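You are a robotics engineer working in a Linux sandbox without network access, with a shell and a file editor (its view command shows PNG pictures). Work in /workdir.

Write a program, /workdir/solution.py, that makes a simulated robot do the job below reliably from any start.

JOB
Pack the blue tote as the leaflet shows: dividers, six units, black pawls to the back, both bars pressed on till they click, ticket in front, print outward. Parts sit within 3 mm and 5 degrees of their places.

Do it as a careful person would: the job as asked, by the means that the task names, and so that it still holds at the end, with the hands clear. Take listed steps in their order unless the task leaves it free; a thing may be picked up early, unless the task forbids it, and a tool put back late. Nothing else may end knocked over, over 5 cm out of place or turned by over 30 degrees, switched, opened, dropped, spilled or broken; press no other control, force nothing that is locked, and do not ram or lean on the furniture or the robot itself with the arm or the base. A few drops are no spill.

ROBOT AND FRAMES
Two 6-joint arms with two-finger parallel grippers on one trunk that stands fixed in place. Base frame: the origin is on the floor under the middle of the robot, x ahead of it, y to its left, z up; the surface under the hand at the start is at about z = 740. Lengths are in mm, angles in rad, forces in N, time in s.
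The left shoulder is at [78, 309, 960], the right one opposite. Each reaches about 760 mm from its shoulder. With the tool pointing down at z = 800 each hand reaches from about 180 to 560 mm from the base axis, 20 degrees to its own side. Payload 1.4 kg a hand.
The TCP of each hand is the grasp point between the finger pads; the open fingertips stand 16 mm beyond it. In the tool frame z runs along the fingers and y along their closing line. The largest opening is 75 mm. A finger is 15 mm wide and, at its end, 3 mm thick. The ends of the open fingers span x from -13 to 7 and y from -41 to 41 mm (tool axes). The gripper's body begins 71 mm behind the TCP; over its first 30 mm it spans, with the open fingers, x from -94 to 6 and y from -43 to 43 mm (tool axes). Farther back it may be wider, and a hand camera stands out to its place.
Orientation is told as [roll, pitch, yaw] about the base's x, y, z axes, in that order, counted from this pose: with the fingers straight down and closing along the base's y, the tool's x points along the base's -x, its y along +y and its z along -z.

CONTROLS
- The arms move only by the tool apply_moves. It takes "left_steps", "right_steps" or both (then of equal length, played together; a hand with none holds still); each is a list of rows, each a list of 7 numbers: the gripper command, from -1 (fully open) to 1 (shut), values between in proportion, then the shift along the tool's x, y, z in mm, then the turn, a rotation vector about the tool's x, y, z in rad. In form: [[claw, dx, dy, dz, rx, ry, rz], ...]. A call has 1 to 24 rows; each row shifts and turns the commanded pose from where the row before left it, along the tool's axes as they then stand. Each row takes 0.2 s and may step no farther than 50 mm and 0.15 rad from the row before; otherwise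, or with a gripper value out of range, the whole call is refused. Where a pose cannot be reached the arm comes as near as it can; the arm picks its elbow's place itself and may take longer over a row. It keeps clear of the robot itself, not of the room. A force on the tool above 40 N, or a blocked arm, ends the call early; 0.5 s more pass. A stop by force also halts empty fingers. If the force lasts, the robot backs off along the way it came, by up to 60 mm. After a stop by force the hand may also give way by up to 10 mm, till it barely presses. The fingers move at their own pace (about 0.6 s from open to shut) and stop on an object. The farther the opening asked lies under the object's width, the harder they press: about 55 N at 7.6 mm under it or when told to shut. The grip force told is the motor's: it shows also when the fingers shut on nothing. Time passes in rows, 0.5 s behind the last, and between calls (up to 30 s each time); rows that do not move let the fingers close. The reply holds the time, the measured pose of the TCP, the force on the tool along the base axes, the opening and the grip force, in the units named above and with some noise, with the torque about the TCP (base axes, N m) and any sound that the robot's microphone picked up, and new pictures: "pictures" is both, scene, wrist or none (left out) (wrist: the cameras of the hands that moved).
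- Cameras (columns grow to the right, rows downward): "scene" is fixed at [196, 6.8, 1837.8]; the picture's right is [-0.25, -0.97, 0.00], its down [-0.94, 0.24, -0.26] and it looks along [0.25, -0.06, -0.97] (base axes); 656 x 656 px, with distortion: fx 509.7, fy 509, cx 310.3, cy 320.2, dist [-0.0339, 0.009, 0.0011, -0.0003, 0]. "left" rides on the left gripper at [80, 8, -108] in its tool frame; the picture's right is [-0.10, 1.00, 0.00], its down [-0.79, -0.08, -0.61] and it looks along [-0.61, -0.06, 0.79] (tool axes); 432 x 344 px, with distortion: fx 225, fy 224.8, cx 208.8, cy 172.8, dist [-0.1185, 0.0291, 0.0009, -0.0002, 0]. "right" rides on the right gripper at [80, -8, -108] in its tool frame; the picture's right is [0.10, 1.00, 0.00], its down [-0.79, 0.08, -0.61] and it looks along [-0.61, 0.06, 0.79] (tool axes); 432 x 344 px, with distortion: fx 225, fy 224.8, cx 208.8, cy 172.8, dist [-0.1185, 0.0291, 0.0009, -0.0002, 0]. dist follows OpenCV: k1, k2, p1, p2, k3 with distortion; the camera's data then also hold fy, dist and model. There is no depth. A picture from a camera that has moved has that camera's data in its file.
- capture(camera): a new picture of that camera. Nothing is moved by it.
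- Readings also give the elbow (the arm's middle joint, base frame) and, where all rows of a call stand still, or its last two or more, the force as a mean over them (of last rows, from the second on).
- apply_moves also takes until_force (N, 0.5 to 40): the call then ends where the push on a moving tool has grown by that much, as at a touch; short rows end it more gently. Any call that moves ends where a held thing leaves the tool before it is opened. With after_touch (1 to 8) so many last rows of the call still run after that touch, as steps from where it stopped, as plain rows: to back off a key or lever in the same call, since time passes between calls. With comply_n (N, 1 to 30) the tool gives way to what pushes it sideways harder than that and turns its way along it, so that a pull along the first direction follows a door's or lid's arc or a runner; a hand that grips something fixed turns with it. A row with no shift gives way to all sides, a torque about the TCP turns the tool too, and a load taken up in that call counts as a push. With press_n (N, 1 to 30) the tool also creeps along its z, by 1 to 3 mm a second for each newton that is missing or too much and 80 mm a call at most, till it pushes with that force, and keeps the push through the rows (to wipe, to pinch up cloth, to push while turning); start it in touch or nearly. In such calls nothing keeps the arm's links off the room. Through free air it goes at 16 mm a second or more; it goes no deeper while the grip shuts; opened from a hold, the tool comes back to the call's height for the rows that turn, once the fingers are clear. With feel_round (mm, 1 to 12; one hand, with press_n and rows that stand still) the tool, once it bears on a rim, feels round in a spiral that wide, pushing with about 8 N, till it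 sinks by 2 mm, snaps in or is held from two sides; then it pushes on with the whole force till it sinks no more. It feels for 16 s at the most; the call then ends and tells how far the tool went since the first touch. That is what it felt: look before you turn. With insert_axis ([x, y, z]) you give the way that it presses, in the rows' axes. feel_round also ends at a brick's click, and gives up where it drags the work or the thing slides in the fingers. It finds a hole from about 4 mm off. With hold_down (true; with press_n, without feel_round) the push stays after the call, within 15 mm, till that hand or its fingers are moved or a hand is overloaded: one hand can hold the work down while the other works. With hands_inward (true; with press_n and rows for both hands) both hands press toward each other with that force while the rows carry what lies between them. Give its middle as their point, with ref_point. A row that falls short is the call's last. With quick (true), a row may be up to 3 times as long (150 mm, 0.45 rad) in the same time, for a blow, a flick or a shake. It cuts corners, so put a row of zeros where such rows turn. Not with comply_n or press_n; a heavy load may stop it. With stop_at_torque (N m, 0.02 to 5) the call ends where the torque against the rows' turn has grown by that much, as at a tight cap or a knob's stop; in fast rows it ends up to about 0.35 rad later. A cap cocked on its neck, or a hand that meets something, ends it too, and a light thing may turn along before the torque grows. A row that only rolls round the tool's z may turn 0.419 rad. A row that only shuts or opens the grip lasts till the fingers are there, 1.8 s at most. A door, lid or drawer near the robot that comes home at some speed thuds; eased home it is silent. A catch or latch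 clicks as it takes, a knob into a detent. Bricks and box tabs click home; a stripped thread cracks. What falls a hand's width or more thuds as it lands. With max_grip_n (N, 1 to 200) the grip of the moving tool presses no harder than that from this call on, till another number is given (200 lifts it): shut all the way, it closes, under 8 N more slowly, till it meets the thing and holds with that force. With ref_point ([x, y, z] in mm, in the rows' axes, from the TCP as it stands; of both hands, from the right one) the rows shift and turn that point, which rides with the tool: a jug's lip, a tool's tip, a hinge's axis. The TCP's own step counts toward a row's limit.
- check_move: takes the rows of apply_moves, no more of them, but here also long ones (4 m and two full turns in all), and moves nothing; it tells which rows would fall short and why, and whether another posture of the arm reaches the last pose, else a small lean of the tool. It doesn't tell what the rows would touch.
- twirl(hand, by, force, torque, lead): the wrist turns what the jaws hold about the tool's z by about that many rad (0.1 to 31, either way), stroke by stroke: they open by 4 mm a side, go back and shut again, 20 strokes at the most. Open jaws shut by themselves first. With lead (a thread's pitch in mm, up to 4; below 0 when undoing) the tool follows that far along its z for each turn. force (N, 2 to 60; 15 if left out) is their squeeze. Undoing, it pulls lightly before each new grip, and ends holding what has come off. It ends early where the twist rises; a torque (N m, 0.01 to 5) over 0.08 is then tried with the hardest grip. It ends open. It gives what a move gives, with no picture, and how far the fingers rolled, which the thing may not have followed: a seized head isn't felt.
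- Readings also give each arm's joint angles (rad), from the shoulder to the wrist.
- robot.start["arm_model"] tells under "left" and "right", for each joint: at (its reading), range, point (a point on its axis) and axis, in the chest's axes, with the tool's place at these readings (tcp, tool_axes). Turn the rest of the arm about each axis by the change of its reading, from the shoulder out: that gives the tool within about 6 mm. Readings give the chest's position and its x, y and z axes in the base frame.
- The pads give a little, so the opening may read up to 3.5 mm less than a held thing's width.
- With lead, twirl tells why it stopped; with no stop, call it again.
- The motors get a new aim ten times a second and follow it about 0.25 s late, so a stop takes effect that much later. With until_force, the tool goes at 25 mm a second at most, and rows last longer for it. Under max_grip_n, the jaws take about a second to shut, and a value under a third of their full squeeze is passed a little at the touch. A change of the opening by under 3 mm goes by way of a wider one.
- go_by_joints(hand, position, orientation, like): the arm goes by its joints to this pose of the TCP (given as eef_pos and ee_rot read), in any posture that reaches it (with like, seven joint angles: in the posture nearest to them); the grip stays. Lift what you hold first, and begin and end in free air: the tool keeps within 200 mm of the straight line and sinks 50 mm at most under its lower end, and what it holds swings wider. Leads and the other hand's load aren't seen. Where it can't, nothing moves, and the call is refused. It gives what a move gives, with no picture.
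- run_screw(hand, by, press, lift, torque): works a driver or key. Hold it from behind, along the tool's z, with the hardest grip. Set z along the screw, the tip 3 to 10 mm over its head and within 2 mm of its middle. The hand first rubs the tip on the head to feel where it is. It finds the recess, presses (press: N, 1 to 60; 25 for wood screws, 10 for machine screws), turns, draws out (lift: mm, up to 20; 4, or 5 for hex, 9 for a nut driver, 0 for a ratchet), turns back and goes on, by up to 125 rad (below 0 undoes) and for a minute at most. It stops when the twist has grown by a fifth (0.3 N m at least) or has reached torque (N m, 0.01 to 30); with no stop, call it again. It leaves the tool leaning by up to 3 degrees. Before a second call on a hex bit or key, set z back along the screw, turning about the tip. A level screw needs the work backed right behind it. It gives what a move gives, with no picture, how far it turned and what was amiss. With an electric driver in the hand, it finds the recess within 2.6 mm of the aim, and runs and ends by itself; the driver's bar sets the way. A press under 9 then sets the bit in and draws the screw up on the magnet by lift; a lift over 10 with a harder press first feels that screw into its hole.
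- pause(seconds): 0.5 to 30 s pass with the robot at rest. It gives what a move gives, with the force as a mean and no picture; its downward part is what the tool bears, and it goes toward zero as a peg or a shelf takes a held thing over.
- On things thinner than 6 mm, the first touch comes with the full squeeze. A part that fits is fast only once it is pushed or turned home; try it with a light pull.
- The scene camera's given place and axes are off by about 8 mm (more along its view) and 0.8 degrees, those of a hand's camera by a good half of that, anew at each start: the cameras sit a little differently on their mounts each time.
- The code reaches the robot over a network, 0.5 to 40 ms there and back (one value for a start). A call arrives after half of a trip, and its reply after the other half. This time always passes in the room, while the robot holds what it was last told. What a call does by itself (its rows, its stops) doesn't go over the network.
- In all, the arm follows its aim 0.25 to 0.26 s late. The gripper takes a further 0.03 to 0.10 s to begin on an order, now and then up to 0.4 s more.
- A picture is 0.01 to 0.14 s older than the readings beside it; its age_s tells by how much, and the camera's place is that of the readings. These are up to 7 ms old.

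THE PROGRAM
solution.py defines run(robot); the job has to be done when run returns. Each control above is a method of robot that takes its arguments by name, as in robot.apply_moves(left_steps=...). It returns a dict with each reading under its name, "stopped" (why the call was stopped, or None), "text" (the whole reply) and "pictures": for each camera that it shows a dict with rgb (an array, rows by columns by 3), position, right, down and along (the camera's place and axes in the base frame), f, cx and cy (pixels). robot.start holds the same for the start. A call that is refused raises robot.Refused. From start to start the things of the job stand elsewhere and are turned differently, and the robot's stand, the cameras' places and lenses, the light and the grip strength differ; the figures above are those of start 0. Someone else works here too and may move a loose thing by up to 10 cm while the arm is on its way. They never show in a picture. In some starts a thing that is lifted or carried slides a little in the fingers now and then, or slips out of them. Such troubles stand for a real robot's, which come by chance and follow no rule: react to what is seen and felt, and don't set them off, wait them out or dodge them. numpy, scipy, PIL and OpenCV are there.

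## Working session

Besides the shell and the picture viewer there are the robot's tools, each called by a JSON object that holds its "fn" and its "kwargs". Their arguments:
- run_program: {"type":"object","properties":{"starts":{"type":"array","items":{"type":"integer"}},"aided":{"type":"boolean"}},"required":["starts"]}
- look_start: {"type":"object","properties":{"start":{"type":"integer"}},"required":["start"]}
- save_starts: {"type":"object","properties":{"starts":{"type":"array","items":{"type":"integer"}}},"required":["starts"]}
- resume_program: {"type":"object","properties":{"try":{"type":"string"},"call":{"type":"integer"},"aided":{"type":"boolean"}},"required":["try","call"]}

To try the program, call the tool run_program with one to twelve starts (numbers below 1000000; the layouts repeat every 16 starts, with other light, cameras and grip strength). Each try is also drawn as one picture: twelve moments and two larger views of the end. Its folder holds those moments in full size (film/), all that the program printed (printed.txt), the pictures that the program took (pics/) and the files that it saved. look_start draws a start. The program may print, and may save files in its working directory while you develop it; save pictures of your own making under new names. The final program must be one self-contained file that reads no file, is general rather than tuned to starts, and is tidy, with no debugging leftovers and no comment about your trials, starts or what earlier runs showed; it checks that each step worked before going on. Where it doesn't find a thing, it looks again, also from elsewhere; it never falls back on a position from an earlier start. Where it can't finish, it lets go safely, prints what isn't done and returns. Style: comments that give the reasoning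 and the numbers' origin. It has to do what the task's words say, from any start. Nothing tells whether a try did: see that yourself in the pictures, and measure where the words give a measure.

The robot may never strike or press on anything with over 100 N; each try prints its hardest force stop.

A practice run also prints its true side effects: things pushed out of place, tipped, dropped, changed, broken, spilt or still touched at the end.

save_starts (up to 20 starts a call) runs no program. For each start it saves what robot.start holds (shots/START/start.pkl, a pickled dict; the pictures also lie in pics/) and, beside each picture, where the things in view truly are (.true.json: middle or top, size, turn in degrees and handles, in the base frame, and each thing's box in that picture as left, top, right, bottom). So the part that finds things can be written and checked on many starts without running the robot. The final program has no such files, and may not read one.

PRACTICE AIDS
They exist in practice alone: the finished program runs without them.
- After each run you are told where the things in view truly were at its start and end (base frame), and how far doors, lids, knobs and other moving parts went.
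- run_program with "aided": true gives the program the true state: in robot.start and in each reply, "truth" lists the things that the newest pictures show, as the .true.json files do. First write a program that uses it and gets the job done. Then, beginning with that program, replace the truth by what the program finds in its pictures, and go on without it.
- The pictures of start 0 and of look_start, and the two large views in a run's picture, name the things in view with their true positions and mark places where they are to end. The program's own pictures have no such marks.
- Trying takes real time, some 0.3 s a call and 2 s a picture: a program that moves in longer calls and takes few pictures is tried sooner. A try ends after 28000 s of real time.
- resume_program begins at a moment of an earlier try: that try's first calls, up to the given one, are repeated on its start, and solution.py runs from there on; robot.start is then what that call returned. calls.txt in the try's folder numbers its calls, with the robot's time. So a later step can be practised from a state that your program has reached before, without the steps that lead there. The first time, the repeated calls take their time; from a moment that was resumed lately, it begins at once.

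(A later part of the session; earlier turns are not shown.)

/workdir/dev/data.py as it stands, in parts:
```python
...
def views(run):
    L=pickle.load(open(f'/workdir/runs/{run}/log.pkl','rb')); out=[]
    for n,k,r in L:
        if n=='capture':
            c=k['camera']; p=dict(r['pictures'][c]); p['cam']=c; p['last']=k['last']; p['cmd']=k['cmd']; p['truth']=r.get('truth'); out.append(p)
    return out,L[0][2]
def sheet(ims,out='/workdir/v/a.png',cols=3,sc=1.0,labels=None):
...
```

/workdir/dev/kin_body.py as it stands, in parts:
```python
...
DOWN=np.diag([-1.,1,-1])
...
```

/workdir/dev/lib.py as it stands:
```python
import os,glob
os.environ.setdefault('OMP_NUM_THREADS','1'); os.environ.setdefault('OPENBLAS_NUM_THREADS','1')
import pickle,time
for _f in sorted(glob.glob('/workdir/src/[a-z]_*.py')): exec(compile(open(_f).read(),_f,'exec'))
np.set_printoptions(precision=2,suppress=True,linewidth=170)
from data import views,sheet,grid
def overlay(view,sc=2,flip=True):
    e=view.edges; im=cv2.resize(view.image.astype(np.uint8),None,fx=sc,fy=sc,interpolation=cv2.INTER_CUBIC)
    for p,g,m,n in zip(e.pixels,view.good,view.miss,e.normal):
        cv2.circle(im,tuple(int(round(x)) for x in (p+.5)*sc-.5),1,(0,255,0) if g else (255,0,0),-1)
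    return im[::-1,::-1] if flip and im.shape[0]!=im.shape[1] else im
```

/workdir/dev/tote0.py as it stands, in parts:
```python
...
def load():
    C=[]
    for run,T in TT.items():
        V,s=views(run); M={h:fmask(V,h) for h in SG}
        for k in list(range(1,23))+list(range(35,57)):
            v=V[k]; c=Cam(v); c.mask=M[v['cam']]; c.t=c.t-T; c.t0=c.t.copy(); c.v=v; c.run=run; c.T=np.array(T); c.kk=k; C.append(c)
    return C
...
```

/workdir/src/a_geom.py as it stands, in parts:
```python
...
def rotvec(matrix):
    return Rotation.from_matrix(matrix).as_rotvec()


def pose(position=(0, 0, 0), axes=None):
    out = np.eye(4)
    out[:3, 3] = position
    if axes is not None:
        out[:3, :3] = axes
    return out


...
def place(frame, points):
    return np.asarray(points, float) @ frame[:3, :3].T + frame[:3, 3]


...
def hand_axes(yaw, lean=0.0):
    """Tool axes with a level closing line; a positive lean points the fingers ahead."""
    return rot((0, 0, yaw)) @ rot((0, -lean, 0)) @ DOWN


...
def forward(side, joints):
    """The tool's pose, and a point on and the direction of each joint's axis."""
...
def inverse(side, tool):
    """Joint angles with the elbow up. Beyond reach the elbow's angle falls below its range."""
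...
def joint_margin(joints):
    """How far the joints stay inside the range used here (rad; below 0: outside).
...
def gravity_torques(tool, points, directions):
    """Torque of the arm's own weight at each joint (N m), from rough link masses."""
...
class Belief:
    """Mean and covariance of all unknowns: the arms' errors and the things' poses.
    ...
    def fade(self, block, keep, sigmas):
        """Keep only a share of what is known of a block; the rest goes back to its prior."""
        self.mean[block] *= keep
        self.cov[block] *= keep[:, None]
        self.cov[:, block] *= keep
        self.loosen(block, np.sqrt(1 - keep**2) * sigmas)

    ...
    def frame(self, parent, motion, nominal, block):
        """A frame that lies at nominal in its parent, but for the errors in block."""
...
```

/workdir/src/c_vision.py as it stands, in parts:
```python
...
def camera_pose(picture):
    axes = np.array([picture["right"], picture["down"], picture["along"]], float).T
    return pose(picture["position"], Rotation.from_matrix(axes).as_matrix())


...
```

View /workdir/start0/pics/000_scene.png

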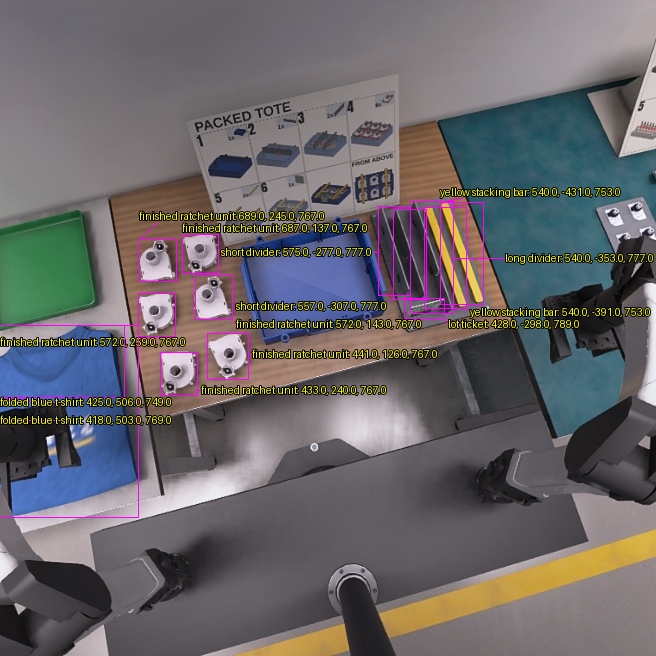

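```bash
cd /workdir; cat dev/tote1.py dev/vis0.py dev/ortho.py; cat dev/e3.py; ls runs/005_start1 runs/005_start1/pics | head -30; cat shots/0/pics/000_scene.true.json | head -c 2500
```

```text
from tote0 import *
S=pickle.load(open('S0.pkl','rb'))
G0.update(sx=114,sy=90,sr=8.5,hx=70,H=62,hz=60,hz0=56,fl=4)
for run,(C,X) in S.items():
    g=dict(G0); keys=list(g); CC=[c for c in C if c.nobs>60]
    for outer,rng in enumerate([20,15,10,8,6,4,3,3,2,2,2]):
        model=tote(g); dP=[(tote({**g,k:g[k]+.01})[0]-model[0])/.01 for k in keys]
        J=[];r=[];N=[]
        for c in CC:
            m=match(c,model,rng,rng<4)
            if m is None: continue
            i,uv,n=m; P=model[0][i]; gr,u=jac(c,P,n); r.append(((uv-u)*n).sum(1)); N.append(model[2][i])
            J.append(np.c_[gr,np.cross(P,gr),(P*gr).sum(1),np.stack([(d[i]*gr).sum(1) for d in dP],1)])
        J=np.concatenate(J);r=np.concatenate(r);N=np.concatenate(N); d=np.zeros(J.shape[1]); sg=max(.4,rng*.2)
        for it in range(5):
            w=1/(1+((r-J@d)/sg)**2)/sg**2; A=J.T@(J*w[:,None]); b=J.T@(w*r)
            A[7:,7:]+=np.eye(len(keys))*(1e6 if rng>6 else 20)
            for e,val in (({'sx':1,'sr':1,'hy':1},122.5+145),({'sz':1},64)):
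                a=np.r_[np.zeros(7),[e.get(k,0) for k in keys]]; A+=np.outer(a,a)*1e6; b+=a*1e6*(val-sum(g[k]*x for k,x in e.items()))
            d=np.linalg.solve(A,b)
        g={k:g[k]+x for k,x in zip(keys,d[7:])}; R=rv(d[3:6])
        for c in C: c.t=R.T@(c.t-d[:3])/(1+d[6]); c.R=R.T@c.R
        X[:]=(X-d[:3])@R/(1+d[6])
    print(run,np.median(np.abs(r)),{k:round(float(x),2) for k,x in g.items()})
    print({str(k):(int((N==k).sum()),round(float(np.median(np.abs(r[N==k]))),2)) for k in set(N)})
    k=np.abs(X[:,2])<6; k&=(X[:,0]<130)&((np.abs(X[:,1])>150)|(X[:,0]<-125))&(X[:,1]>-150); print('table',k.sum(),np.median(X[k,2]))
pickle.dump(S,open('S1.pkl','wb'))
import numpy as np, cv2
from kin import *
class Cam:
    def __init__(s,p):
        s.rgb=p['rgb']; s.f=np.array([p['f'],p.get('fy',p['f'])]); s.c=np.array([p['cx'],p['cy']]); s.k=np.array(p.get('dist',[0]*5),float)
        R=np.array([p['right'],p['down'],p['along']],float).T; U,_,Vt=np.linalg.svd(R); s.R=U@Vt; s.t=np.array(p['position'],float)
        s.R0,s.t0=s.R.copy(),s.t.copy(); s.img=s.rgb.astype(np.float32); s.mask=np.zeros(s.rgb.shape[:2],np.float32)
    def pc(s,X):
        z=np.maximum(X[...,2],1e-3); x,y=X[...,0]/z,X[...,1]/z; r=np.minimum(x*x+y*y,4); k1,k2,p1,p2,k3=s.k
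        g=1+r*(k1+r*(k2+r*k3))
        return np.stack([x*g+2*p1*x*y+p2*(r+2*x*x),y*g+p1*(r+2*y*y)+2*p2*x*y],-1)*s.f+s.c
    def proj(s,P): return s.pc((P-s.t)@s.R)
    def rays(s,uv):
        uv=np.asarray(uv,float).reshape(-1,2); X=np.c_[(uv-s.c)/s.f,np.ones(len(uv))]
        for i in range(12): X[:,:2]+=(uv-s.pc(X))/s.f
        return X@s.R.T
    def hit(s,uv,z):
        d=s.rays(uv); return s.t+d*((z-s.t[2])/d[:,2])[:,None]
def samp(img,uv):
    uv=uv.astype(np.float32); sh=uv.shape[:-1]
    u=uv.reshape(sh[0],-1,2)
    o=cv2.remap(img,u[...,0],u[...,1],cv2.INTER_CUBIC,borderMode=cv2.BORDER_REPLICATE)
    return o.reshape(sh+img.shape[2:])
def prism(poly,z0,z1):
    poly=np.array(poly,float); e=np.roll(poly,-1,0)-poly; n=np.c_[e[:,1],-e[:,0]]; n/=np.linalg.norm(n,axis=1)[:,None]
    if (n[0]@(poly.mean(0)-poly[0]))>0: n=-n
    return np.r_[np.c_[n,np.zeros(len(n)),(n*poly).sum(1)],[[0,0,1,z1],[0,0,-1,-z0]]]
def box(x0,x1,y0,y1,z0,z1):
    return prism([(x0,y0),(x1,y0),(x1,y1),(x0,y1)],z0,z1)
def cyl(x,y,r,z0,z1,n=12):
    a=np.arange(n)*2*np.pi/n; return prism(np.c_[x+r*np.cos(a),y+r*np.sin(a)],z0,z1)
def cast(solids,o,d):
    A=np.concatenate(solids); idx=np.cumsum([0]+[len(s) for s in solids])[:-1]
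    den=d@A[:,:3].T; num=A[:,3]-A[:,:3]@o
    t=num/np.where(np.abs(den)<1e-9,1e-9,den)
    tin=np.maximum.reduceat(np.where(den<0,t,-1e9),idx,1); tout=np.minimum.reduceat(np.where(den>=0,t,1e9),idx,1)
    return np.where((tin<tout)&(tout>0),tin,np.inf)
def seg(a,b,n):
    a,b=np.array(a,float),np.array(b,float); u=(np.arange(n)+.5)/n
    return a+u[:,None]*(b-a),np.tile((b-a)/np.linalg.norm(b-a),(n,1))
def circ(x,y,z,r,n):
    a=np.arange(n)*2*np.pi/n
    return np.c_[x+r*np.cos(a),y+r*np.sin(a),z+0*a],np.c_[-np.sin(a),np.cos(a),0*a]
def peaks(prof,step,sig):
    from scipy.ndimage import gaussian_filter1d as gf
    return gf(prof,sig/step,axis=1,order=1,mode='nearest')/step
from tote0 import *
def ortho(C,o,ex,ey,w,h,sc,cosmin=.5,dmax=330,occ=None,med=False,gain=1.):
    o,ex,ey=[np.array(a,float) for a in (o,ex,ey)]; n=np.cross(ex,ey); ims=[];ws=[]
    for c in C:
        oo,exx,eyy=c.tf(o,ex,ey) if hasattr(c,'tf') else (o,ex,ey)
        n=np.cross(exx,eyy); d=c.t-oo; D=np.linalg.norm(d)
        if d@n/D<cosmin or D>dmax or (-d@c.R[:,2])<.55*D: continue
        u,v=np.meshgrid(np.arange(-w/2,w/2,1/sc),-np.arange(-h/2,h/2,1/sc)); P=oo+u[...,None]*exx+v[...,None]*eyy
        uv=c.proj(P).astype(np.float32); m=1-cv2.remap(c.mask,uv[...,0],uv[...,1],cv2.INTER_LINEAR,borderValue=1)
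        ims.append(cv2.remap(c.img,uv[...,0],uv[...,1],cv2.INTER_CUBIC)); ws.append(m*(200/D)**4+1e-6)
    print('views',len(ims))
    if not ims: return np.zeros((int(h*sc),int(w*sc),3))
    ims=np.array(ims);ws=np.array(ws)[...,None]
    return (ims*ws).sum(0)/ws.sum(0)*gain
def mirrored(C,sy=(1,-1),sx=(1,)):
    import copy; out=[]
    for c in C:
        for a in sx:
            for b in sy:
                d=copy.copy(c); M=np.array([a,b,1.]); d.t=c.t*M; d.R=c.R*M[:,None]; out.append(d)
    return out
def run(robot):
    b=Bot(robot); rng=np.random.default_rng(1)
    tr={t['name']:np.array(t['centre']) for t in robot.start['truth']}
    T=tr['long divider']+[12,268,-37]
    try:
        for h in SG: b.home(h,[250,480*SG[h],1000],ori(0))
        b.pic('scene')
        for h,n,ctr in (('right',22,T+[-20,0,50]),('right',12,T+[-30,-260,30]),('left',22,T+[-20,0,50]),('left',12,T+[0,270,30])):
            poses=[]
            while len(poses)<n:
                R=ori(rng.uniform(-110,110),rng.uniform(-30,30),rng.uniform(-15,15))
                c=ctr+[rng.uniform(-70,70),rng.uniform(-80,80),0]
                ray=R@np.array([-.36,0,.93]); cam=c-ray*rng.uniform(190,330); p=cam-R@[80,0,-108]
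                body=p+R@[-94,0,-90]
                if ok(h,p,R,495) and p[2]>868 and cam[2]>890 and body[0]<T[0]+100+.5*(body[2]-740) and p[0]>230 and body[2]>890: poses.append((p,R))
            poses.sort(key=lambda x:ik(h,*x)[0][5])
            for p,R in poses:
                b.goj(h,p,R); b.pic(h)
            b.goj(h,[300,480*SG[h],1000],ori(0))
    finally: b.save()
runs/005_start1:
calls.txt
film
film.png
log.pkl
pics
printed.txt
solution.py

runs/005_start1/pics:
000_left.json
000_left.png
000_right.json
000_right.png
000_scene.json
000_scene.png
004_scene.json
004_scene.png
008_right.json
008_right.png
011_right.json
011_right.png
015_right.json
015_right.png
018_right.json
018_right.png
022_right.json
022_right.png
025_right.json
025_right.png
{"time_s": 0.0, "things": [{"name": "long divider", "centre": [540.0, -353.0, 777.0], "size": [262.0, 3.0, 50.0], "yaw": 0.0, "tilt": 0, "foot_top_z": [752.0, 802.0], "box": [410, 201, 453, 313]}, {"name": "short divider", "centre": [575.0, -277.0, 777.0], "size": [205.0, 3.0, 50.0], "yaw": 0.0, "tilt": 0, "foot_top_z": [752.0, 802.0], "box": [378, 206, 410, 295]}, {"name": "short divider", "centre": [557.0, -307.0, 777.0], "size": [205.0, 3.0, 50.0], "yaw": 0.0, "tilt": 0, "foot_top_z": [752.0, 802.0], "box": [393, 209, 426, 299]}, {"name": "finished ratchet unit", "centre": [441.0, 126.0, 767.0], "size": [90.0, 76.0, 54.0], "yaw": 11.0, "tilt": 0, "foot_top_z": [740.0, 794.0], "box": [207, 333, 248, 379]}, {"name": "finished ratchet unit", "centre": [433.0, 240.0, 767.0], "size": [90.0, 76.0, 54.0], "yaw": -7.0, "tilt": 0, "foot_top_z": [740.0, 794.0], "box": [160, 352, 197, 395]}, {"name": "finished ratchet unit", "centre": [572.0, 143.0, 767.0], "size": [90.0, 76.0, 54.0], "yaw": -178.0, "tilt": 0, "foot_top_z": [740.0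, 794.0], "box": [195, 275, 232, 319]}, {"name": "finished ratchet unit", "centre": [572.0, 259.0, 767.0], "size": [90.0, 76.0, 54.0], "yaw": 0.0, "tilt": 0, "foot_top_z": [740.0, 794.0], "box": [138, 293, 175, 336]}, {"name": "finished ratchet unit", "centre": [687.0, 137.0, 767.0], "size": [90.0, 76.0, 54.0], "yaw": 0.0, "tilt": 0, "foot_top_z": [740.0, 794.0], "box": [182, 234, 218, 273]}, {"name": "finished ratchet unit", "centre": [689.0, 245.0, 767.0], "size": [90.0, 76.0, 54.0], "yaw": 180.0, "tilt": 0, "foot_top_z": [740.0, 794.0], "box": [139, 239, 176, 281]}, {"name": "lot ticket", "centre": [428.0, -298.0, 789.0], "size": [74.0, 2.0, 74.0], "yaw": -90.0, "tilt": 0, "foot_top_z": [752.0, 826.0], "box": [404, 298, 444, 318]}, {"name": "yellow stacking bar", "centre": [540.0, -391.0, 753.0], "size": [18.0, 248.0, 22.0], "yaw": -90.0, "tilt": 0, "foot_top_z": [742.0, 764.0], "box": [424, 207, 466, 308]}, {"name": "yellow stacking bar", "centre": [540.0, -431.0, 753.0], "size": [18.0, 248.0, 22.0], "yaw": -90.0, "tilt": 0, "foot_top_z": [742.0, 764.0], "box": [440, 202, 483, 304]}, {"name": "folded blue t-shirt", "centre": [418.0, 503.0, 769.0], "size": [286.0, 372.0, 20.0], "yaw": -89.0, "tilt": 0, "foot_top_z": [756.0, 781.0], "box": [-17, 325, 138, 517]}, {"name": "folded blue t-shirt", "centre": [425.0, 506.0, 749.0], "size": [286.0, 372.0, 20.0], "yaw": -91.0, "tilt": 0, "foot_top_z": [736.0, 762.0], "box": [-10, 325, 124, 397]
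```

```bash
cd /workdir/dev; cat > t.py <<'E'
from lib import *
V,st=views('005_start1')
print(len(V))
ims=[V[k]['rgb'][::-1,::-1] for k in (57,59,61,63,65,67)]
sheet(ims,cols=3,sc=1.4,labels=(57,59,61,63,65,67))
E
python t.py
```

```text
69
```

View /workdir/v/a.png

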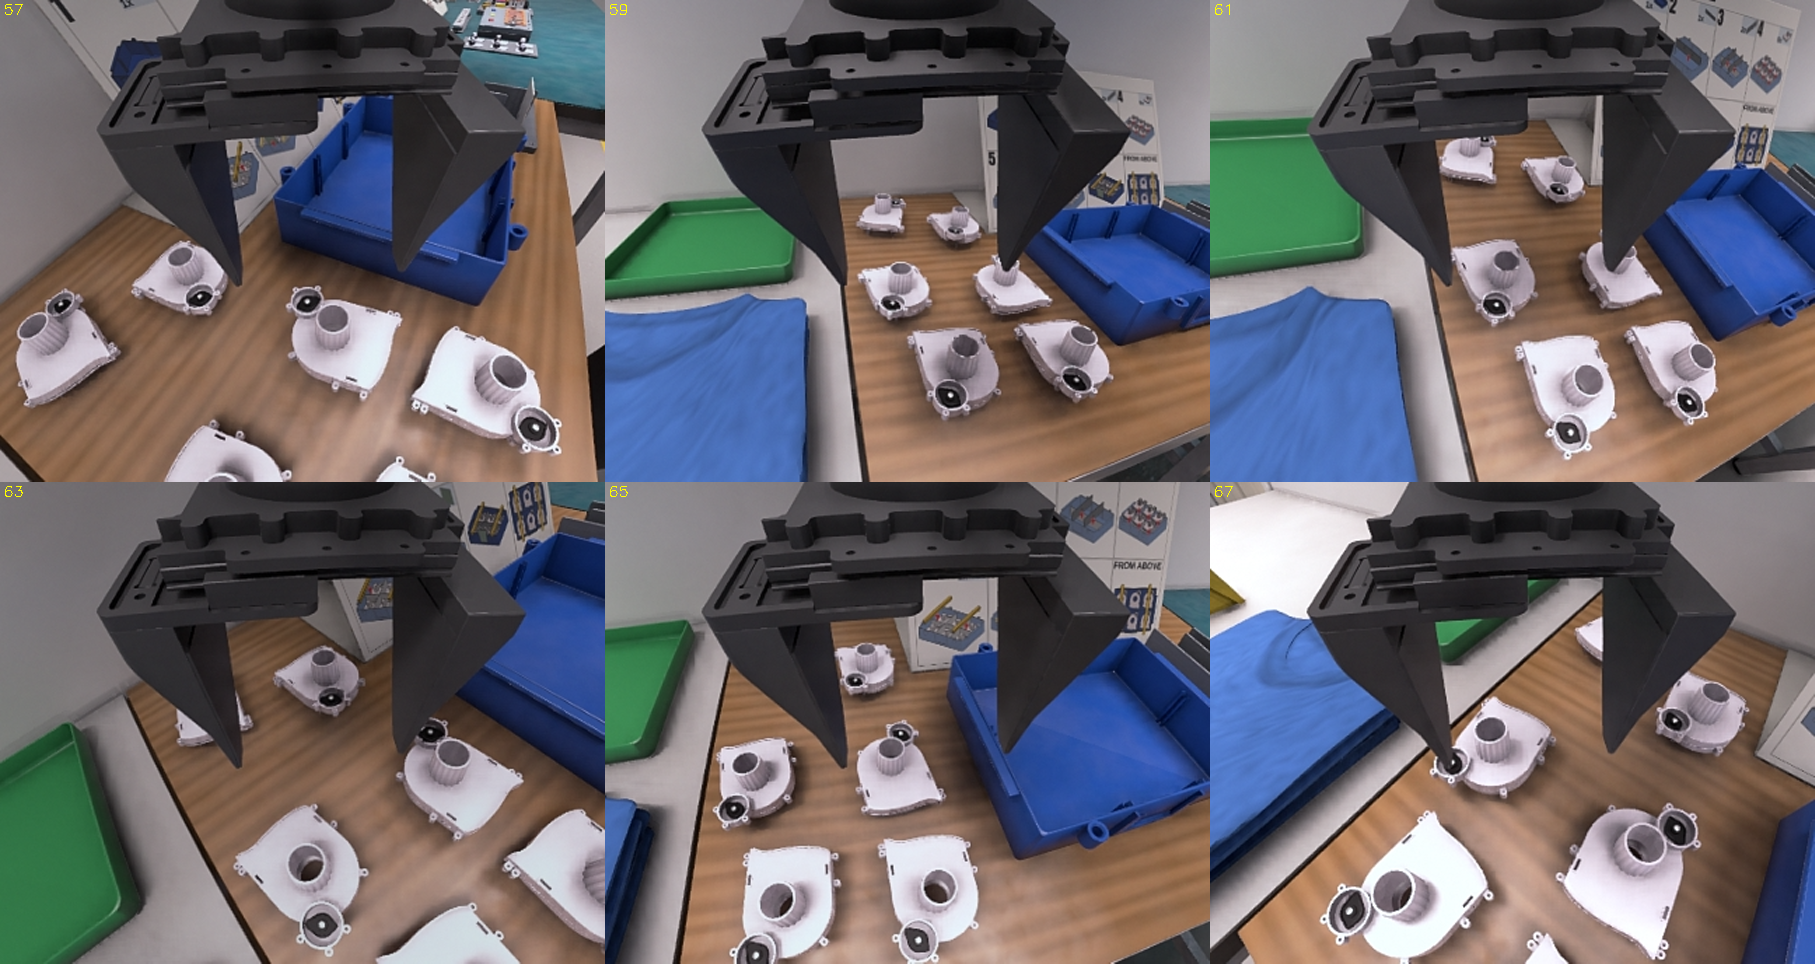

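```bash
cd /workdir/dev; cat > t.py <<'E'
from lib import *
import json
for s in range(16):
    T=json.load(open(f'../shots/{s}/pics/000_scene.true.json'))['things']
    L=[t for t in T if t['name']=='long divider'][0]['centre']; tx,ty=L[0]+12,L[1]+268
    print(s,(tx,ty),'U',[(int(t['centre'][0]-tx),int(t['centre'][1]-ty),int(t['yaw'])) for t in T if 'unit' in t['name']],'S',[(int(t['centre'][0]-tx),int(t['centre'][1]-ty),int(t['yaw'])) for t in T if 'short' in t['name']])
st=pickle.load(open('../shots/0/start.pkl','rb'))
print({k:v for k,v in st.items() if k not in('pictures','text','arm_model')})
print({k:v for k,v in st['pictures']['left'].items() if k!='rgb'})
E
python t.py; cat cal2.py
```

```text
0 (552.0, -85.0) U [(-111, 211, 11), (-119, 325, -7), (20, 228, -178), (20, 344, 0), (135, 222, 0), (137, 330, 180)] S [(23, -192, 0), (5, -222, 0)]
1 (452.0, 15.0) U [(-114, 215, -3), (-100, 322, -3), (-2, 224, -174), (15, 350, 8), (151, 226, 3), (209, 337, 163)] S [(23, -192, 0), (6, -233, -4)]
2 (452.0, -35.0) U [(-111, 212, -12), (-98, 322, -1), (18, 232, -179), (20, 337, -4), (152, 228, -3), (153, 339, 168)] S [(23, -192, 0), (23, -215, -1)]
3 (552.0, -35.0) U [(-121, 228, -1), (-112, 332, -12), (1, 216, 179), (11, 327, 6), (196, 229, 5), (160, 338, -175)] S [(22, -205, 2), (23, -230, 0)]
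4 (502.0, 15.0) U [(-122, 222, 5), (-99, 333, 0), (-1, 209, -168), (14, 313, 6), (151, 226, -5), (182, 346, -175)] S [(23, -192, 0), (-2, -241, -3)]
5 (452.0, 65.0) U [(-114, 227, 2), (-110, 332, -7), (9, 214, -160), (7, 325, 1), (135, 222, 0), (234, 322, 171)] S [(23, -192, 0), (23, -230, 0)]
6 (502.0, -35.0) U [(-100, 210, -1), (-120, 322, 12), (14, 215, -178), (16, 333, 5), (148, 229, 5), (174, 341, 165)] S [(23, -192, 0), (4, -218, -1)]
7 (552.0, 15.0) U [(-105, 211, 6), (-109, 327, -7), (16, 214, -178), (23, 348, 0), (162, 225, 1), (158, 343, 169)] S [(3, -201, 1), (17, -244, 2)]
8 (502.0, 65.0) U [(-102, 219, 3), (-112, 323, -6), (7, 223, -180), (3, 341, 9), (190, 228, 4), (151, 330, 174)] S [(24, -205, 3), (23, -230, 0)]
9 (552.0, -35.0) U [(-106, 213, -5), (-118, 323, -5), (7, 216, 178), (10, 341, 11), (152, 231, 4), (262, 257, 178)] S [(23, -192, 0), (18, -246, 0)]
10 (552.0, 65.0) U [(-108, 206, 3), (-118, 309, -7), (18, 211, -177), (-7, 342, -1), (135, 222, 0), (163, 326, 171)] S [(23, -192, 0), (14, -246, -1)]
11 (552.0, 15.0) U [(-127, 223, -7), (-110, 346, -3), (0, 219, 168), (21, 339, 6), (135, 222, 0), (149, 347, 177)] S [(23, -192, 0), (18, -226, -4)]
12 (452.0, 15.0) U [(-117, 219, 15), (-119, 336, 3), (20, 211, -173), (11, 348, 5), (135, 222, 0), (167, 329, -178)] S [(15, -203, -4), (23, -230, 0)]
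13 (402.0, 115.0) U [(-96, 214, 0), (-119, 317, -17), (25, 218, 175), (14, 331, 18), (146, 227, 6), (148, 334, 166)] S [(23, -192, 0), (9, -238, 1)]
14 (552.0, -85.0) U [(-118, 217, 13), (-123, 332, -20), (13, 220, 168), (8, 342, 5), (152, 230, 4), (173, 339, -170)] S [(13, -204, -2), (23, -230, 0)]
15 (502.0, 65.0) U [(-124, 218, -2), (-118, 332, 10), (0, 221, -161), (4, 338, -1), (119, 227, 1), (127, 333, -177)] S [(19, -201, 0), (24, -245, 1)]
{'stopped': None, 'clock': 0.0, 'left_eef_pos': [281.1, 431.2, 966.3], 'left_ee_rot': [-0.009, 0.016, 0.014], 'left_ft_force': [0.4, 1.1, -0.3], 'left_moment': [0.01, -0.03, 0.02], 'left_gripper_width': 74.9, 'left_finger_force': 0.0, 'left_joint angles': [-0.461, 0.108, 0.0, 1.768, 1.283, 1.571, -0.447], 'left_elbow': [104.7, 323.4, 1222.8], 'right_eef_pos': [240.1, -485.7, 963.2], 'right_ee_rot': [0.009, 0.004, -0.016], 'right_ft_force': [1.0, -0.9, 0.7], 'right_moment': [0.0, 0.02, 0.0], 'right_gripper_width': 75.3, 'right_finger_force': 0.0, 'right_joint angles': [-0.698, 0.084, 0.0, 1.805, 1.26, 1.566, -0.681], 'right_elbow': [91.6, -325.7, 1221.1], 'chest position': [-0.1, 0.1, 960.1], 'chest axes': [[1.0, 0.0004, 0.0], [-0.0004, 1.0, 0.0], [0.0, 0.0, 1.0]]}
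{'position': array([ 203.4,  439.4, 1075.3]), 'right': array([ 0.08,  1.  , -0.01]), 'down': array([ 0.8 , -0.06,  0.6 ]), 'along': array([ 0.6 , -0.06, -0.8 ]), 'f': 225.0, 'cx': 208.8, 'cy': 172.8, 'fy': 224.8, 'dist': array([-0.12,  0.03,  0.  , -0.  ,  0.  ]), 'model': 'radial', 'age_s': 0.025}
from cal0 import *
sets=[];MP={h:np.array([80,8*SG[h],-107.7]) for h in SG};MR={h:(lambda r,a:np.array([r,np.cross(a,r),a]).T)(np.array([-.0973*SG[h],.99525,0]),np.array([-.6092,-.05956*SG[h],.79078])) for h in SG}
for run,(C,X) in S.items():
    for h in SG:
        D=[];prev=None
        for c in C:
            if c.v['cam']!=h: continue
            R=c.R0@MR[h].T; p=c.t0+c.T-R@MP[h]; q=ik(h,p,R)[0]; P,A=frames(h,q)
            pts=[(P[1]+P[2])/2,(P[2]+P[3])/2,P[4],p+R@[-35,0,-100]]; ms=[1.4,1.0,.8,.7]; first=[1,2,3,5]
            tau=np.array([sum(m*9.81e-3*np.cross(x-P[j],[0,0,-1])@A[j] for x,m,f in zip(pts,ms,first) if f>=j) for j in range(6)])
            mv=np.clip((q-prev)/.01,-1,1) if prev is not None else None; prev=q
            if mv is not None and c.nobs>50 and c.kk!=23 and c.kk!=57 or 0: D.append((q,tau,mv,R.T@(c.t0+c.T-p),R.T@c.R0,c.t+c.T,c.R,ik(h,*c.v['cmd'][h])[0]-q))
        sets.append((run,h,D)); print(run,h,np.mean([d[3] for d in D],0),np.std([d[3] for d in D],0),np.degrees(np.std([Ro.from_matrix(d[4]@D[0][4].T).as_rotvec() for d in D],0)))
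def res(x,show=False):
    fl,bl,gs=x[:6],x[6:12],x[12:18]; out=[x[:18]*np.r_[[20]*6,[100]*12]]
    for k,(run,h,D) in enumerate(sets):
        y=x[18+18*k:36+18*k]; r=[]
        mp=np.mean([d[3] for d in D],0); mR=Ro.from_matrix([d[4] for d in D]).mean().as_matrix()
        for q,tau,mv,_,_,t,Rc,e in D:
            p,R=fk(h,q+y[:6]+fl*tau+bl*mv+gs*np.tanh(tau/.1))
            o=np.array([60,300*SG[h],960]); B=rv(y[15:18]); p=o+B@(p-o)+y[12:15]; R=B@R
            r.append(np.r_[t-p-R@(mp+y[6:9]),250*Ro.from_matrix(Rc@(R@rv(y[9:12])@mR).T).as_rotvec()])
        r=np.array(r); out+=[r.ravel()/.4,y/np.r_[[.06]*6,[4]*3,[.01]*3,[10]*3,[.02]*3]]
        if show: print(run,h,'rms',r.std(0)*[1,1,1,.23,.23,.23],'\n   dq',(y[:6]*1e3).round(),'mount',y[6:9].round(1),(y[9:12]*1e3).round(),'base',y[12:15].round(1),(y[15:]*1e3).round())
    return np.concatenate(out)
x=np.zeros(18+18*6)
from scipy.sparse import lil_matrix
n=len(res(x)); sp=lil_matrix((n,len(x))); sp[:,:18]=1; o=18
for k,s in enumerate(sets): m=6*len(s[2])+18; sp[o:o+m,18+18*k:36+18*k]=1; o+=m
from scipy.optimize._numdiff import approx_derivative
for it in range(4):
    J=approx_derivative(res,x,method='2-point',sparsity=sp).toarray(); x=x-np.linalg.lstsq(J,res(x),rcond=None)[0]
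res(x,True); print(x[:18].reshape(3,6)*1e3); print(np.sqrt(np.diag(np.linalg.inv(J.T@J)))[:18].reshape(3,6)*1e3)
print(np.array([d[1] for d in sets[0][2]]).min(0),np.array([d[1] for d in sets[0][2]]).max(0))
for run,h,D in sets:
    e=np.array([d[7] for d in D]); m=np.array([d[2] for d in D])
    print(h,'up',np.array([np.median(e[m[:,j]>.9,j]) for j in range(6)])*1e3,'dn',np.array([np.median(e[m[:,j]<-.9,j]) if (m[:,j]<-.9).any() else 0 for j in range(6)])*1e3)
```

```bash
cd /workdir/dev; cat > t.py <<'E'
from lib import *
np.set_printoptions(precision=4)
V,st=views('005_start1')
print({k:v for k,v in V[3].items() if k in('position','right','down','along','dist')})
print(V[3]['last']['text'])
np.set_printoptions(precision=2)
for h in SIDE:
    X=[];Y=[];G=[]
    for v in V[1:]:
        if v['cam']!=h: continue
        L=v['last']; T=pose(L[h+'_eef_pos'],Rotation.from_euler('xyz',L[h+'_ee_rot']).as_matrix()@DOWN)
        q=inverse(SIDE[h],T); qc=inverse(SIDE[h],pose(*v['cmd'][h])); _,P,A=forward(SIDE[h],q)
        F=np.array(L.get(h+'_mean force',L[h+'_ft_force'])); M=np.array(L[h+'_moment'])
        tau=np.cross(A,T[:3,3]-P)@F*1e-3+A@M
        X.append(qc-q);Y.append(tau);G.append(gravity_torques(T,P,A))
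    X=np.array(X);Y=np.array(Y);G=np.array(G)
    for j in range(6):
        A=np.c_[X[:,j],np.ones(len(X)),G[:,j]]; c=np.linalg.lstsq(A,Y[:,j],rcond=None)[0]; print(h,j,c,np.std(Y[:,j]-A@c).round(3),np.std(Y[:,j]).round(3))
E
python t.py
```

```text
{'position': array([354.8, -85.9, 960. ]), 'right': array([-0.9686, -0.1623, -0.188 ]), 'down': array([-0.2466,  0.7182,  0.6506]), 'along': array([ 0.0293,  0.6765, -0.7358]), 'dist': array([-0.1185,  0.0291,  0.0009, -0.0002,  0.    ])}
clock: 15.9
left_eef_pos: [249.7, 478.7, 1000.4]
left_ee_rot: [-0.01, 0.01, 0.009]
left_ft_force: [0.9, 1.3, 1.1]
left_mean force: [1.43, 1.01, 1.13]
left_moment: [-0.02, 0.03, 0.04]
left_gripper_width: 75.0
left_finger_force: 0.0
left_joint angles: [-0.654, 0.099, 0.0, 1.642, 1.415, 1.569, -0.646]
left_elbow: [98.9, 328.6, 1221.8]
right_eef_pos: [359.8, 3.3, 859.4]
right_ee_rot: [-0.181, -0.082, 1.653]
right_ft_force: [3.4, 4.3, -0.3]
right_mean force: [2.76, 4.13, -0.06]
right_moment: [-0.06, 0.02, 0.01]
right_gripper_width: 74.8
right_finger_force: 0.0
right_joint angles: [0.892, 0.613, 0.0, 1.51, 0.836, 1.646, -0.761]
right_elbow: [166.9, -166.0, 1178.2]
chest position: [0.1, -0.0, 959.8]
chest axes: [[1.0, 0.0, 0.0], [0.0, 1.0, 0.0], [0.0, 0.0, 1.0]]
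left 0 [-14.42  -0.     0.  ] 0.289 0.303
left 1 [13.96 -0.61  0.09] 0.285 0.547
left 2 [-55.93   1.66  -0.35] 0.699 1.413
left 3 [37.94  0.31 -0.69] 0.839 1.071
left 4 [-1.86  0.    0.33] 0.07 0.092
left 5 [-5.21  0.02 -1.29] 0.147 0.152
right 0 [-26.56  -0.08   0.  ] 0.358 0.414
right 1 [15.61 -0.38  0.08] 0.359 0.59
right 2 [-62.83   4.09  -0.77] 0.575 1.417
right 3 [27.61  0.37 -0.67] 0.811 1.071
right 4 [-1.15  0.02  0.07] 0.085 0.088
right 5 [-4.02 -0.02 -7.11] 0.172 0.184
```

```bash
cd /workdir; cat > src/d_arm.py <<'E'


# ----------------------------------------------------------------------------
# The arms: where they truly are, and how to bring them to a pose
# ----------------------------------------------------------------------------

# Friction: a joint moves once its command is this far (rad) from the band's middle.
FRICTION = np.array([6.5, 26.5, 17.5, 22.5, 19.5, 14.0]) * 1e-3
BAND_MIDDLE = np.array([-0.5, -4.5, -1.5, -1.5, -0.5, 0.0]) * 1e-3
# How links depart from their motors, fitted to hand-camera poses: bend per N m of
# weight, and backlash (the link trails the motor's last motion).
BEND = np.array([0.0, 0.8, 2.5, 1.3, 10.0, 0.0]) * 1e-3
BACKLASH = np.array([2.9, 1.3, 0.0, 1.2, 2.5, 2.5]) * 1e-3
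OFFSET_SIGMA = np.array([12, 12, 12, 45, 45, 45]) * 1e-3
SLOP_SIGMA = np.array([1.0, 0.8, 0.8, 1.5, 1.5, 3.0]) * 1e-3  # what the fit leaves
STAND_PITCH = -0.013
OPEN = 75.0


def tool_reading(reply, name):
    return pose(reply[name + "_eef_pos"],
                Rotation.from_euler("xyz", reply[name + "_ee_rot"]).as_matrix() @ DOWN)


class Arm:
    def __init__(self, rig, name):
        self.rig, self.belief, self.name, self.side = rig, rig.belief, name, SIDE[name]
        start = rig.robot.start
        self.offsets = self.belief.add(OFFSET_SIGMA)
        self.bend = self.belief.add(0.3 * BEND + 3e-4)
        self.backlash = self.belief.add(np.array([1, 0.5, 0.3, 1, 1, 3]) * 1e-3)
        self.slop = self.belief.add(SLOP_SIGMA)
        self.mount_error = self.belief.add([4, 3, 5, 0.008, 0.008, 0.008])
        self.command = tool_reading(start, name)
        self.mount = inv(self.command) @ camera_pose(start["pictures"][name])
        self.joints = inverse(self.side, self.command)
        self.play = np.zeros(6)  # -1 to 1: the side of its backlash that each motor is on
        self.opening, self.asked_opening = start[name + "_gripper_width"], OPEN
        self.force = np.zeros(3)

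    def advance(self, joints):
        step = joints - self.joints
        self.play = np.clip(self.play + step / 0.003, -1, 1)
        # The unexplained error is new after a joint has gone some 0.15 rad.
        self.belief.fade(self.slop, np.exp(-abs(step) / 0.15), SLOP_SIGMA)
        self.joints = joints

    def read(self, reply):
        reading = tool_reading(reply, self.name)
        self.advance(inverse(self.side, reading))
        self.opening = reply[self.name + "_gripper_width"]
        self.force = np.array(reply[self.name + "_ft_force"])

    def true_joints(self, joints, play):
        mean = self.belief.mean
        weight = gravity_torques(*forward(self.side, joints))
        return (joints + mean[self.offsets] + mean[self.slop] + (BEND + mean[self.bend]) * weight
                - (BACKLASH + mean[self.backlash]) * play), weight

    def stand(self):
        return self.belief.frame(np.eye(4), None, pose((0, 0, 960), rot((0, STAND_PITCH, 0))),
                                 self.rig.stand)

    def locate(self, joints=None, play=None):
        """The tool's true pose, and its motion by the unknowns."""
        joints = self.joints if joints is None else joints
        play = self.play if play is None else play
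        angles, weight = self.true_joints(joints, play)
        tool, points, directions = forward(self.side, angles)
        stand, motion = self.stand()
        base = stand @ pose((0, 0, -960))
        directions = directions @ base[:3, :3].T
        twists = np.c_[np.cross(place(base, points), directions), directions].T
        motion[:, self.offsets] = motion[:, self.slop] = twists
        motion[:, self.bend] = twists * weight
        motion[:, self.backlash] = -twists * play
        return base @ tool, motion

    @property
    def tool(self):
        return self.locate()[0]

    def locate_camera(self):
        return self.belief.frame(*self.locate(), self.mount, self.mount_error)

    def joints_for(self, tool, play=0.0):
        """The readings at which the tool truly has this pose."""
        angles = inverse(self.side, pose((0, 0, 960)) @ inv(self.stand()[0]) @ tool)
        joints = angles - self.belief.mean[self.offsets]
        return joints + angles - self.true_joints(joints, play)[0]

    def margin(self, tool):
        return joint_margin(self.joints_for(tool))

    def rows_to(self, joints):
        """Rows that take the command to these joint angles, each within a row's limits."""
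        goal = forward(self.side, joints)[0]
        turn = rotvec(self.command[:3, :3].T @ goal[:3, :3])
        shift = goal[:3, 3] - self.command[:3, 3]
        count = int(max(np.linalg.norm(shift) / 49, np.linalg.norm(turn) / 0.148)) + 1
        claw = float(np.clip(1 - 2 * self.asked_opening / OPEN, -1, 1))
        rows = [[claw, *((self.command[:3, :3] @ rot(turn * k / count)).T @ shift / count).tolist(),
                 *(turn / count).tolist()] for k in range(count)]
        self.command = goal
        return rows

    def send(self, commands, **options):
        """Play joint commands. Gives the reason if the robot stopped early."""
        rows = [row for joints in commands for row in self.rows_to(joints)]
        for first in range(0, len(rows), 24):
            reply = self.rig.call("apply_moves", **{self.name + "_steps": rows[first:first + 24]}, **options)
            if reply["stopped"] or "commanded pose is now" in reply["text"]:
                self.command = tool_reading(reply, self.name)
                return reply["stopped"] or "stopped"
            if "out of reach" in reply["text"]:
                self.rehome()
                return "out of reach"
        return None

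    def rehome(self):
        """After rows that fell short the command is unknown; this sets it anew."""
        self.command = forward(self.side, self.joints)[0]
        angles = Rotation.from_matrix(self.command[:3, :3] @ DOWN).as_euler("xyz")
        self.rig.call("go_by_joints", hand=self.name, position=self.command[:3, 3].tolist(),
                      orientation=angles.tolist())

    def led(self, path):
        """Commands that lead each moving joint by its friction. At the end they return to
        the middle of the friction band, so that the arm does not creep."""
        commands = []
        for joints in path:
            step = joints - self.joints
            moving = abs(step) > 0.0012
            commands.append(joints + BAND_MIDDLE + FRICTION * np.sign(step) * moving)
            self.advance(np.where(moving, joints, self.joints))
        return commands + commands[-1:] + [path[-1] + BAND_MIDDLE]

    def follow(self, path, **options):
        return self.send(self.led(path), **options)

    def joint_path(self, goal, step=0.09):
        """Straight in joint space, with a gentle start and end."""
        count = int(abs(goal - self.joints).max() / step * 1.4) + 2
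        shares = 0.5 - 0.5 * np.cos(np.pi * np.arange(1, count + 1) / count)
        return self.joints + shares[:, None] * (goal - self.joints)

    def line_path(self, goal, step=20.0, start=None):
        """Straight in the room, to a true pose."""
        start = self.tool if start is None else start
        turn, shift = rotvec(start[:3, :3].T @ goal[:3, :3]), goal[:3, 3] - start[:3, 3]
        count = int(max(np.linalg.norm(shift), 300 * np.linalg.norm(turn)) / step) + 2
        shares = np.sin(0.5 * np.pi * np.arange(1, count + 1) / count)
        poses = [pose(start[:3, 3] + s * shift, start[:3, :3] @ rot(s * turn)) for s in shares]
        path, play, last = [], self.play, self.joints_for(start, self.play)
        for tool in poses:
            play = np.clip(play + (self.joints_for(tool, play) - last) / 0.003, -1, 1)
            last = self.joints_for(tool, play)
            path.append(last)
        return path

    def set_opening(self, opening, **options):
        self.asked_opening = opening
        return self.send([inverse(self.side, self.command)], **options)


class Rig:
    """The robot with its cameras, and the belief about it and about the things."""

    def __init__(self, robot):
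        self.robot, self.belief = robot, Belief()
        self.stand = self.belief.add([10, 3, 3, 0.003, 0.004, 0.002])
        self.arms = {name: Arm(self, name) for name in SIDE}
        self.heard = ""

    def call(self, control, **arguments):
        reply = getattr(self.robot, control)(**arguments)
        for arm in self.arms.values():
            arm.read(reply)
        self.heard += reply["text"]
        return reply
E
cat > dev/log_head.py <<'E'


import pickle as _pickle, time as _time
class Logged:
    def __init__(s,robot):
        s._r=robot; s.start=robot.start; s.Refused=robot.Refused; s.log=[('start',{},robot.start)]
    def __getattr__(s,n):
        def f(**k):
            r=getattr(s._r,n)(**k); s.log.append((n,k,r)); return r
        return f
    def note(s,tag,**k): s.log.append(('note',dict(k,tag=tag),None))
    def save(s): _pickle.dump(s.log,open('log.pkl','wb'))
np.set_printoptions(precision=2,suppress=True,linewidth=170)
def extra(r): return [x for x in r['text'].split('\n') if x and not x.startswith(('left_','right_','chest','clock'))]
E
cat > dev/e5.py <<'E'
def run(robot):
    robot=Logged(robot)
    try: go(robot)
    finally: robot.save()
def go(robot):
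    rig=Rig(robot); L,R=rig.arms['left'],rig.arms['right']; rng=np.random.default_rng(1)
    tr=robot.start['truth']
    T=np.array([t for t in tr if t['name']=='long divider'][0]['centre'])+[12,268,-37]
    U=[np.array(t['centre']) for t in tr if 'unit' in t['name']]; U.sort(key=lambda u:u[0])
    def to(a,p,yaw,lean,side=0):
        q=inverse(a.side,pose(p,hand_axes(yaw*DEG,lean*DEG)@rot((side*DEG,0,0))))
        if joint_margin(q)<0: print('skip',a.name,p,yaw,lean,q); return False
        s=a.follow(a.joint_path(q)); 
        if s: print('stop',s)
        robot.note('arrive',arm=a.name,goal=q,got=a.joints.copy()); return True
    def pic(tag,*arms):
        for a in arms:
            robot.note(tag,arm=a.name,state={b.name:(b.joints.copy(),b.play.copy(),b.opening) for b in (L,R)}); robot.capture(camera=a.name)
    for a in (L,R):
        to(a,[300,300*a.side,1000],0,10)
        for yaw,lean,p in ((0,10,[T[0]-20,T[1]+40*a.side,900]),(-60*a.side,15,[T[0]-20,T[1]+40*a.side,900]),(50*a.side,20,[T[0]-10,T[1]+60*a.side,910]),(0,35,[T[0]-60,T[1]+20*a.side,900])):
            if to(a,p,yaw,lean): pic('tote',a)
        to(a,[T[0]+10,T[1]-40,930],0,30)
        for w in (75,55,35,15,0):
            a.set_opening(w); rig.call('pause',seconds=.5); pic('fingers',a)
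        a.set_opening(75)
        if a is R:
            for dx,dy,dz,yaw,lean,side in ((0,0,0,0,25,0),(0,25,10,0,25,0),(-5,-20,25,0,10,0),(5,0,40,0,0,0),(-10,10,30,0,-10,0),(0,40,20,0,25,0)):
                if to(a,[T[0]+160+dx,T[1]-205+dy,880+dz],yaw,lean,side): pic('leaf',a)
        to(a,[300,400*a.side,1000],0,10)
    for u in U[:2]:
        for yaw,lean,d in ((0,0,(0,0,55)),(-90,0,(0,0,55)),(90,0,(0,0,55)),(0,-20,(-20,0,60)),(0,30,(-10,0,60)),(-90,30,(0,10,60)),(-130,-15,(0,10,60))):
            if to(L,u+d+[0,0,10],yaw,lean): pic('unit',L)
    to(L,[330,300,1000],0,10)
    to(L,[350,70,980],-70,62)
    for yaw in (0,45,90,-45,-90):
        if to(R,[400,-90,950],yaw,0): pic('mutual',L)
    R.set_opening(0)
    for yaw in (-90,0,90):
        if to(R,[400,-90,950],yaw,0): pic('mutual',L)
    R.set_opening(75)
    to(L,[300,400,1000],0,10)
    for yaw,lean,d in ((0,0,(-80,-270,120)),(0,20,(-150,-230,120)),(90,0,(-30,-280,115)),(90,0,(60,-280,115)),(-90,0,(-30,-280,115)),(-90,0,(50,-300,115)),(90,30,(-30,-330,115)),(-90,25,(-30,-230,115)),(0,-15,(20,-280,125)),(45,10,(-140,-300,115))):
        if to(R,T+d,yaw,lean): pic('rack',R)
    to(R,[300,-400,1000],0,10)
E
cat > dev/mk.sh <<'E'
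#!/bin/bash
cd /workdir; cat src/[a-z]_*.py dev/log_head.py "$@" > solution.py; python -c "import ast;ast.parse(open('solution.py').read())"
E
chmod +x dev/mk.sh; dev/mk.sh dev/e5.py; cd dev; cat > t.py <<'E'
from lib import *
import json
for s in (2,13,6):
  im=cv2.imread(f'../shots/{s}/pics/000_scene.png')
  print(im.shape)
sheet([cv2.imread(f'../shots/{s}/pics/000_scene.png')[150:450,130:530,::-1] for s in (2,13,5)],cols=3,sc=1.5)
E
python t.py
```

```text
(656, 656, 3)
(656, 656, 3)
(656, 656, 3)
```

View /workdir/v/a.png

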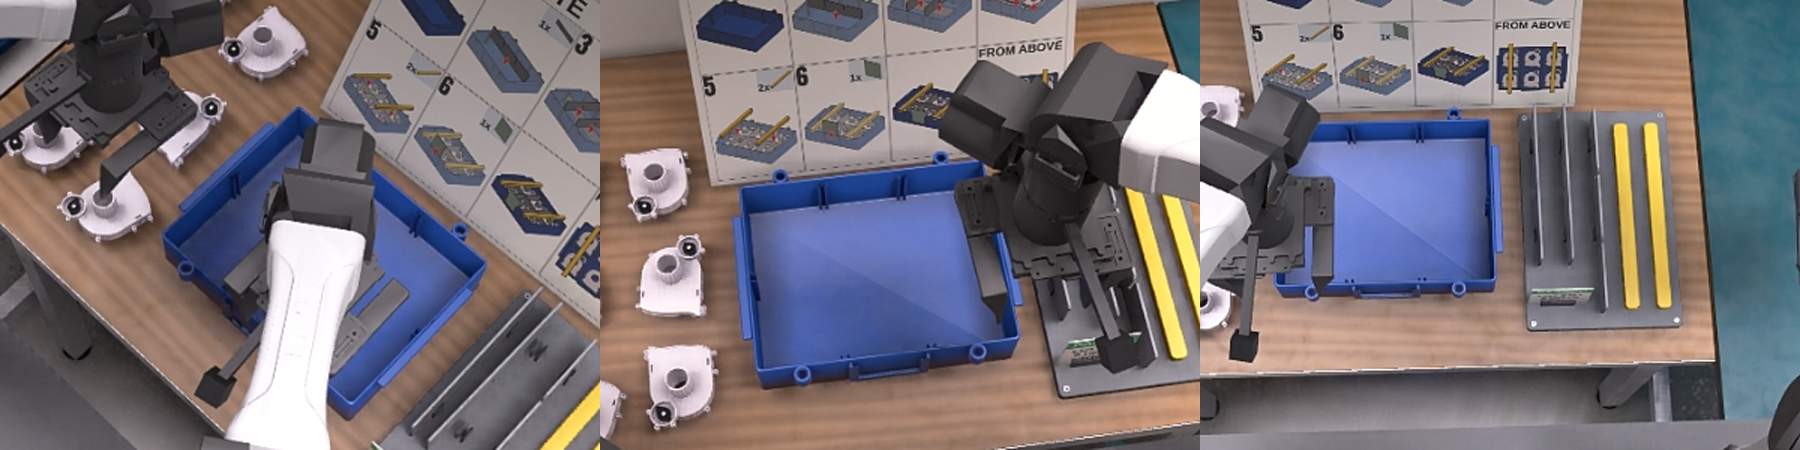

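```bash
cd /workdir; python - <<'E'
s=open('dev/e5.py').read()
s=s.replace("((0,0,0,0,25,0),(0,25,10,0,25,0),(-5,-20,25,0,10,0),(5,0,40,0,0,0),(-10,10,30,0,-10,0),(0,40,20,0,25,0))","((-60,0,40,0,25,0),(0,0,0,0,25,0),(0,25,5,0,25,0),(-5,-20,0,0,15,0),(-5,10,10,0,15,0),(0,40,0,0,30,0),(-60,40,40,0,25,0))")
s=s.replace("[T[0]+160+dx,T[1]-205+dy,880+dz]","[T[0]+135+dx,T[1]-195+dy,855+dz]")
s=s.replace("to(a,[300,400*a.side,1000],0,10)\n    for u","to(a,[300,400*a.side,1000],0,10)\n    to(L,U[0]+[0,0,150],0,0)\n    for u")
s=s.replace("u+d+[0,0,10]","u+d+[0,0,20]").replace(",115))",",135))").replace(",120))",",135))").replace(",125))",",140))")
open('dev/e5.py','w').write(s)
E
dev/mk.sh dev/e5.py
```

```text
(no output)
```

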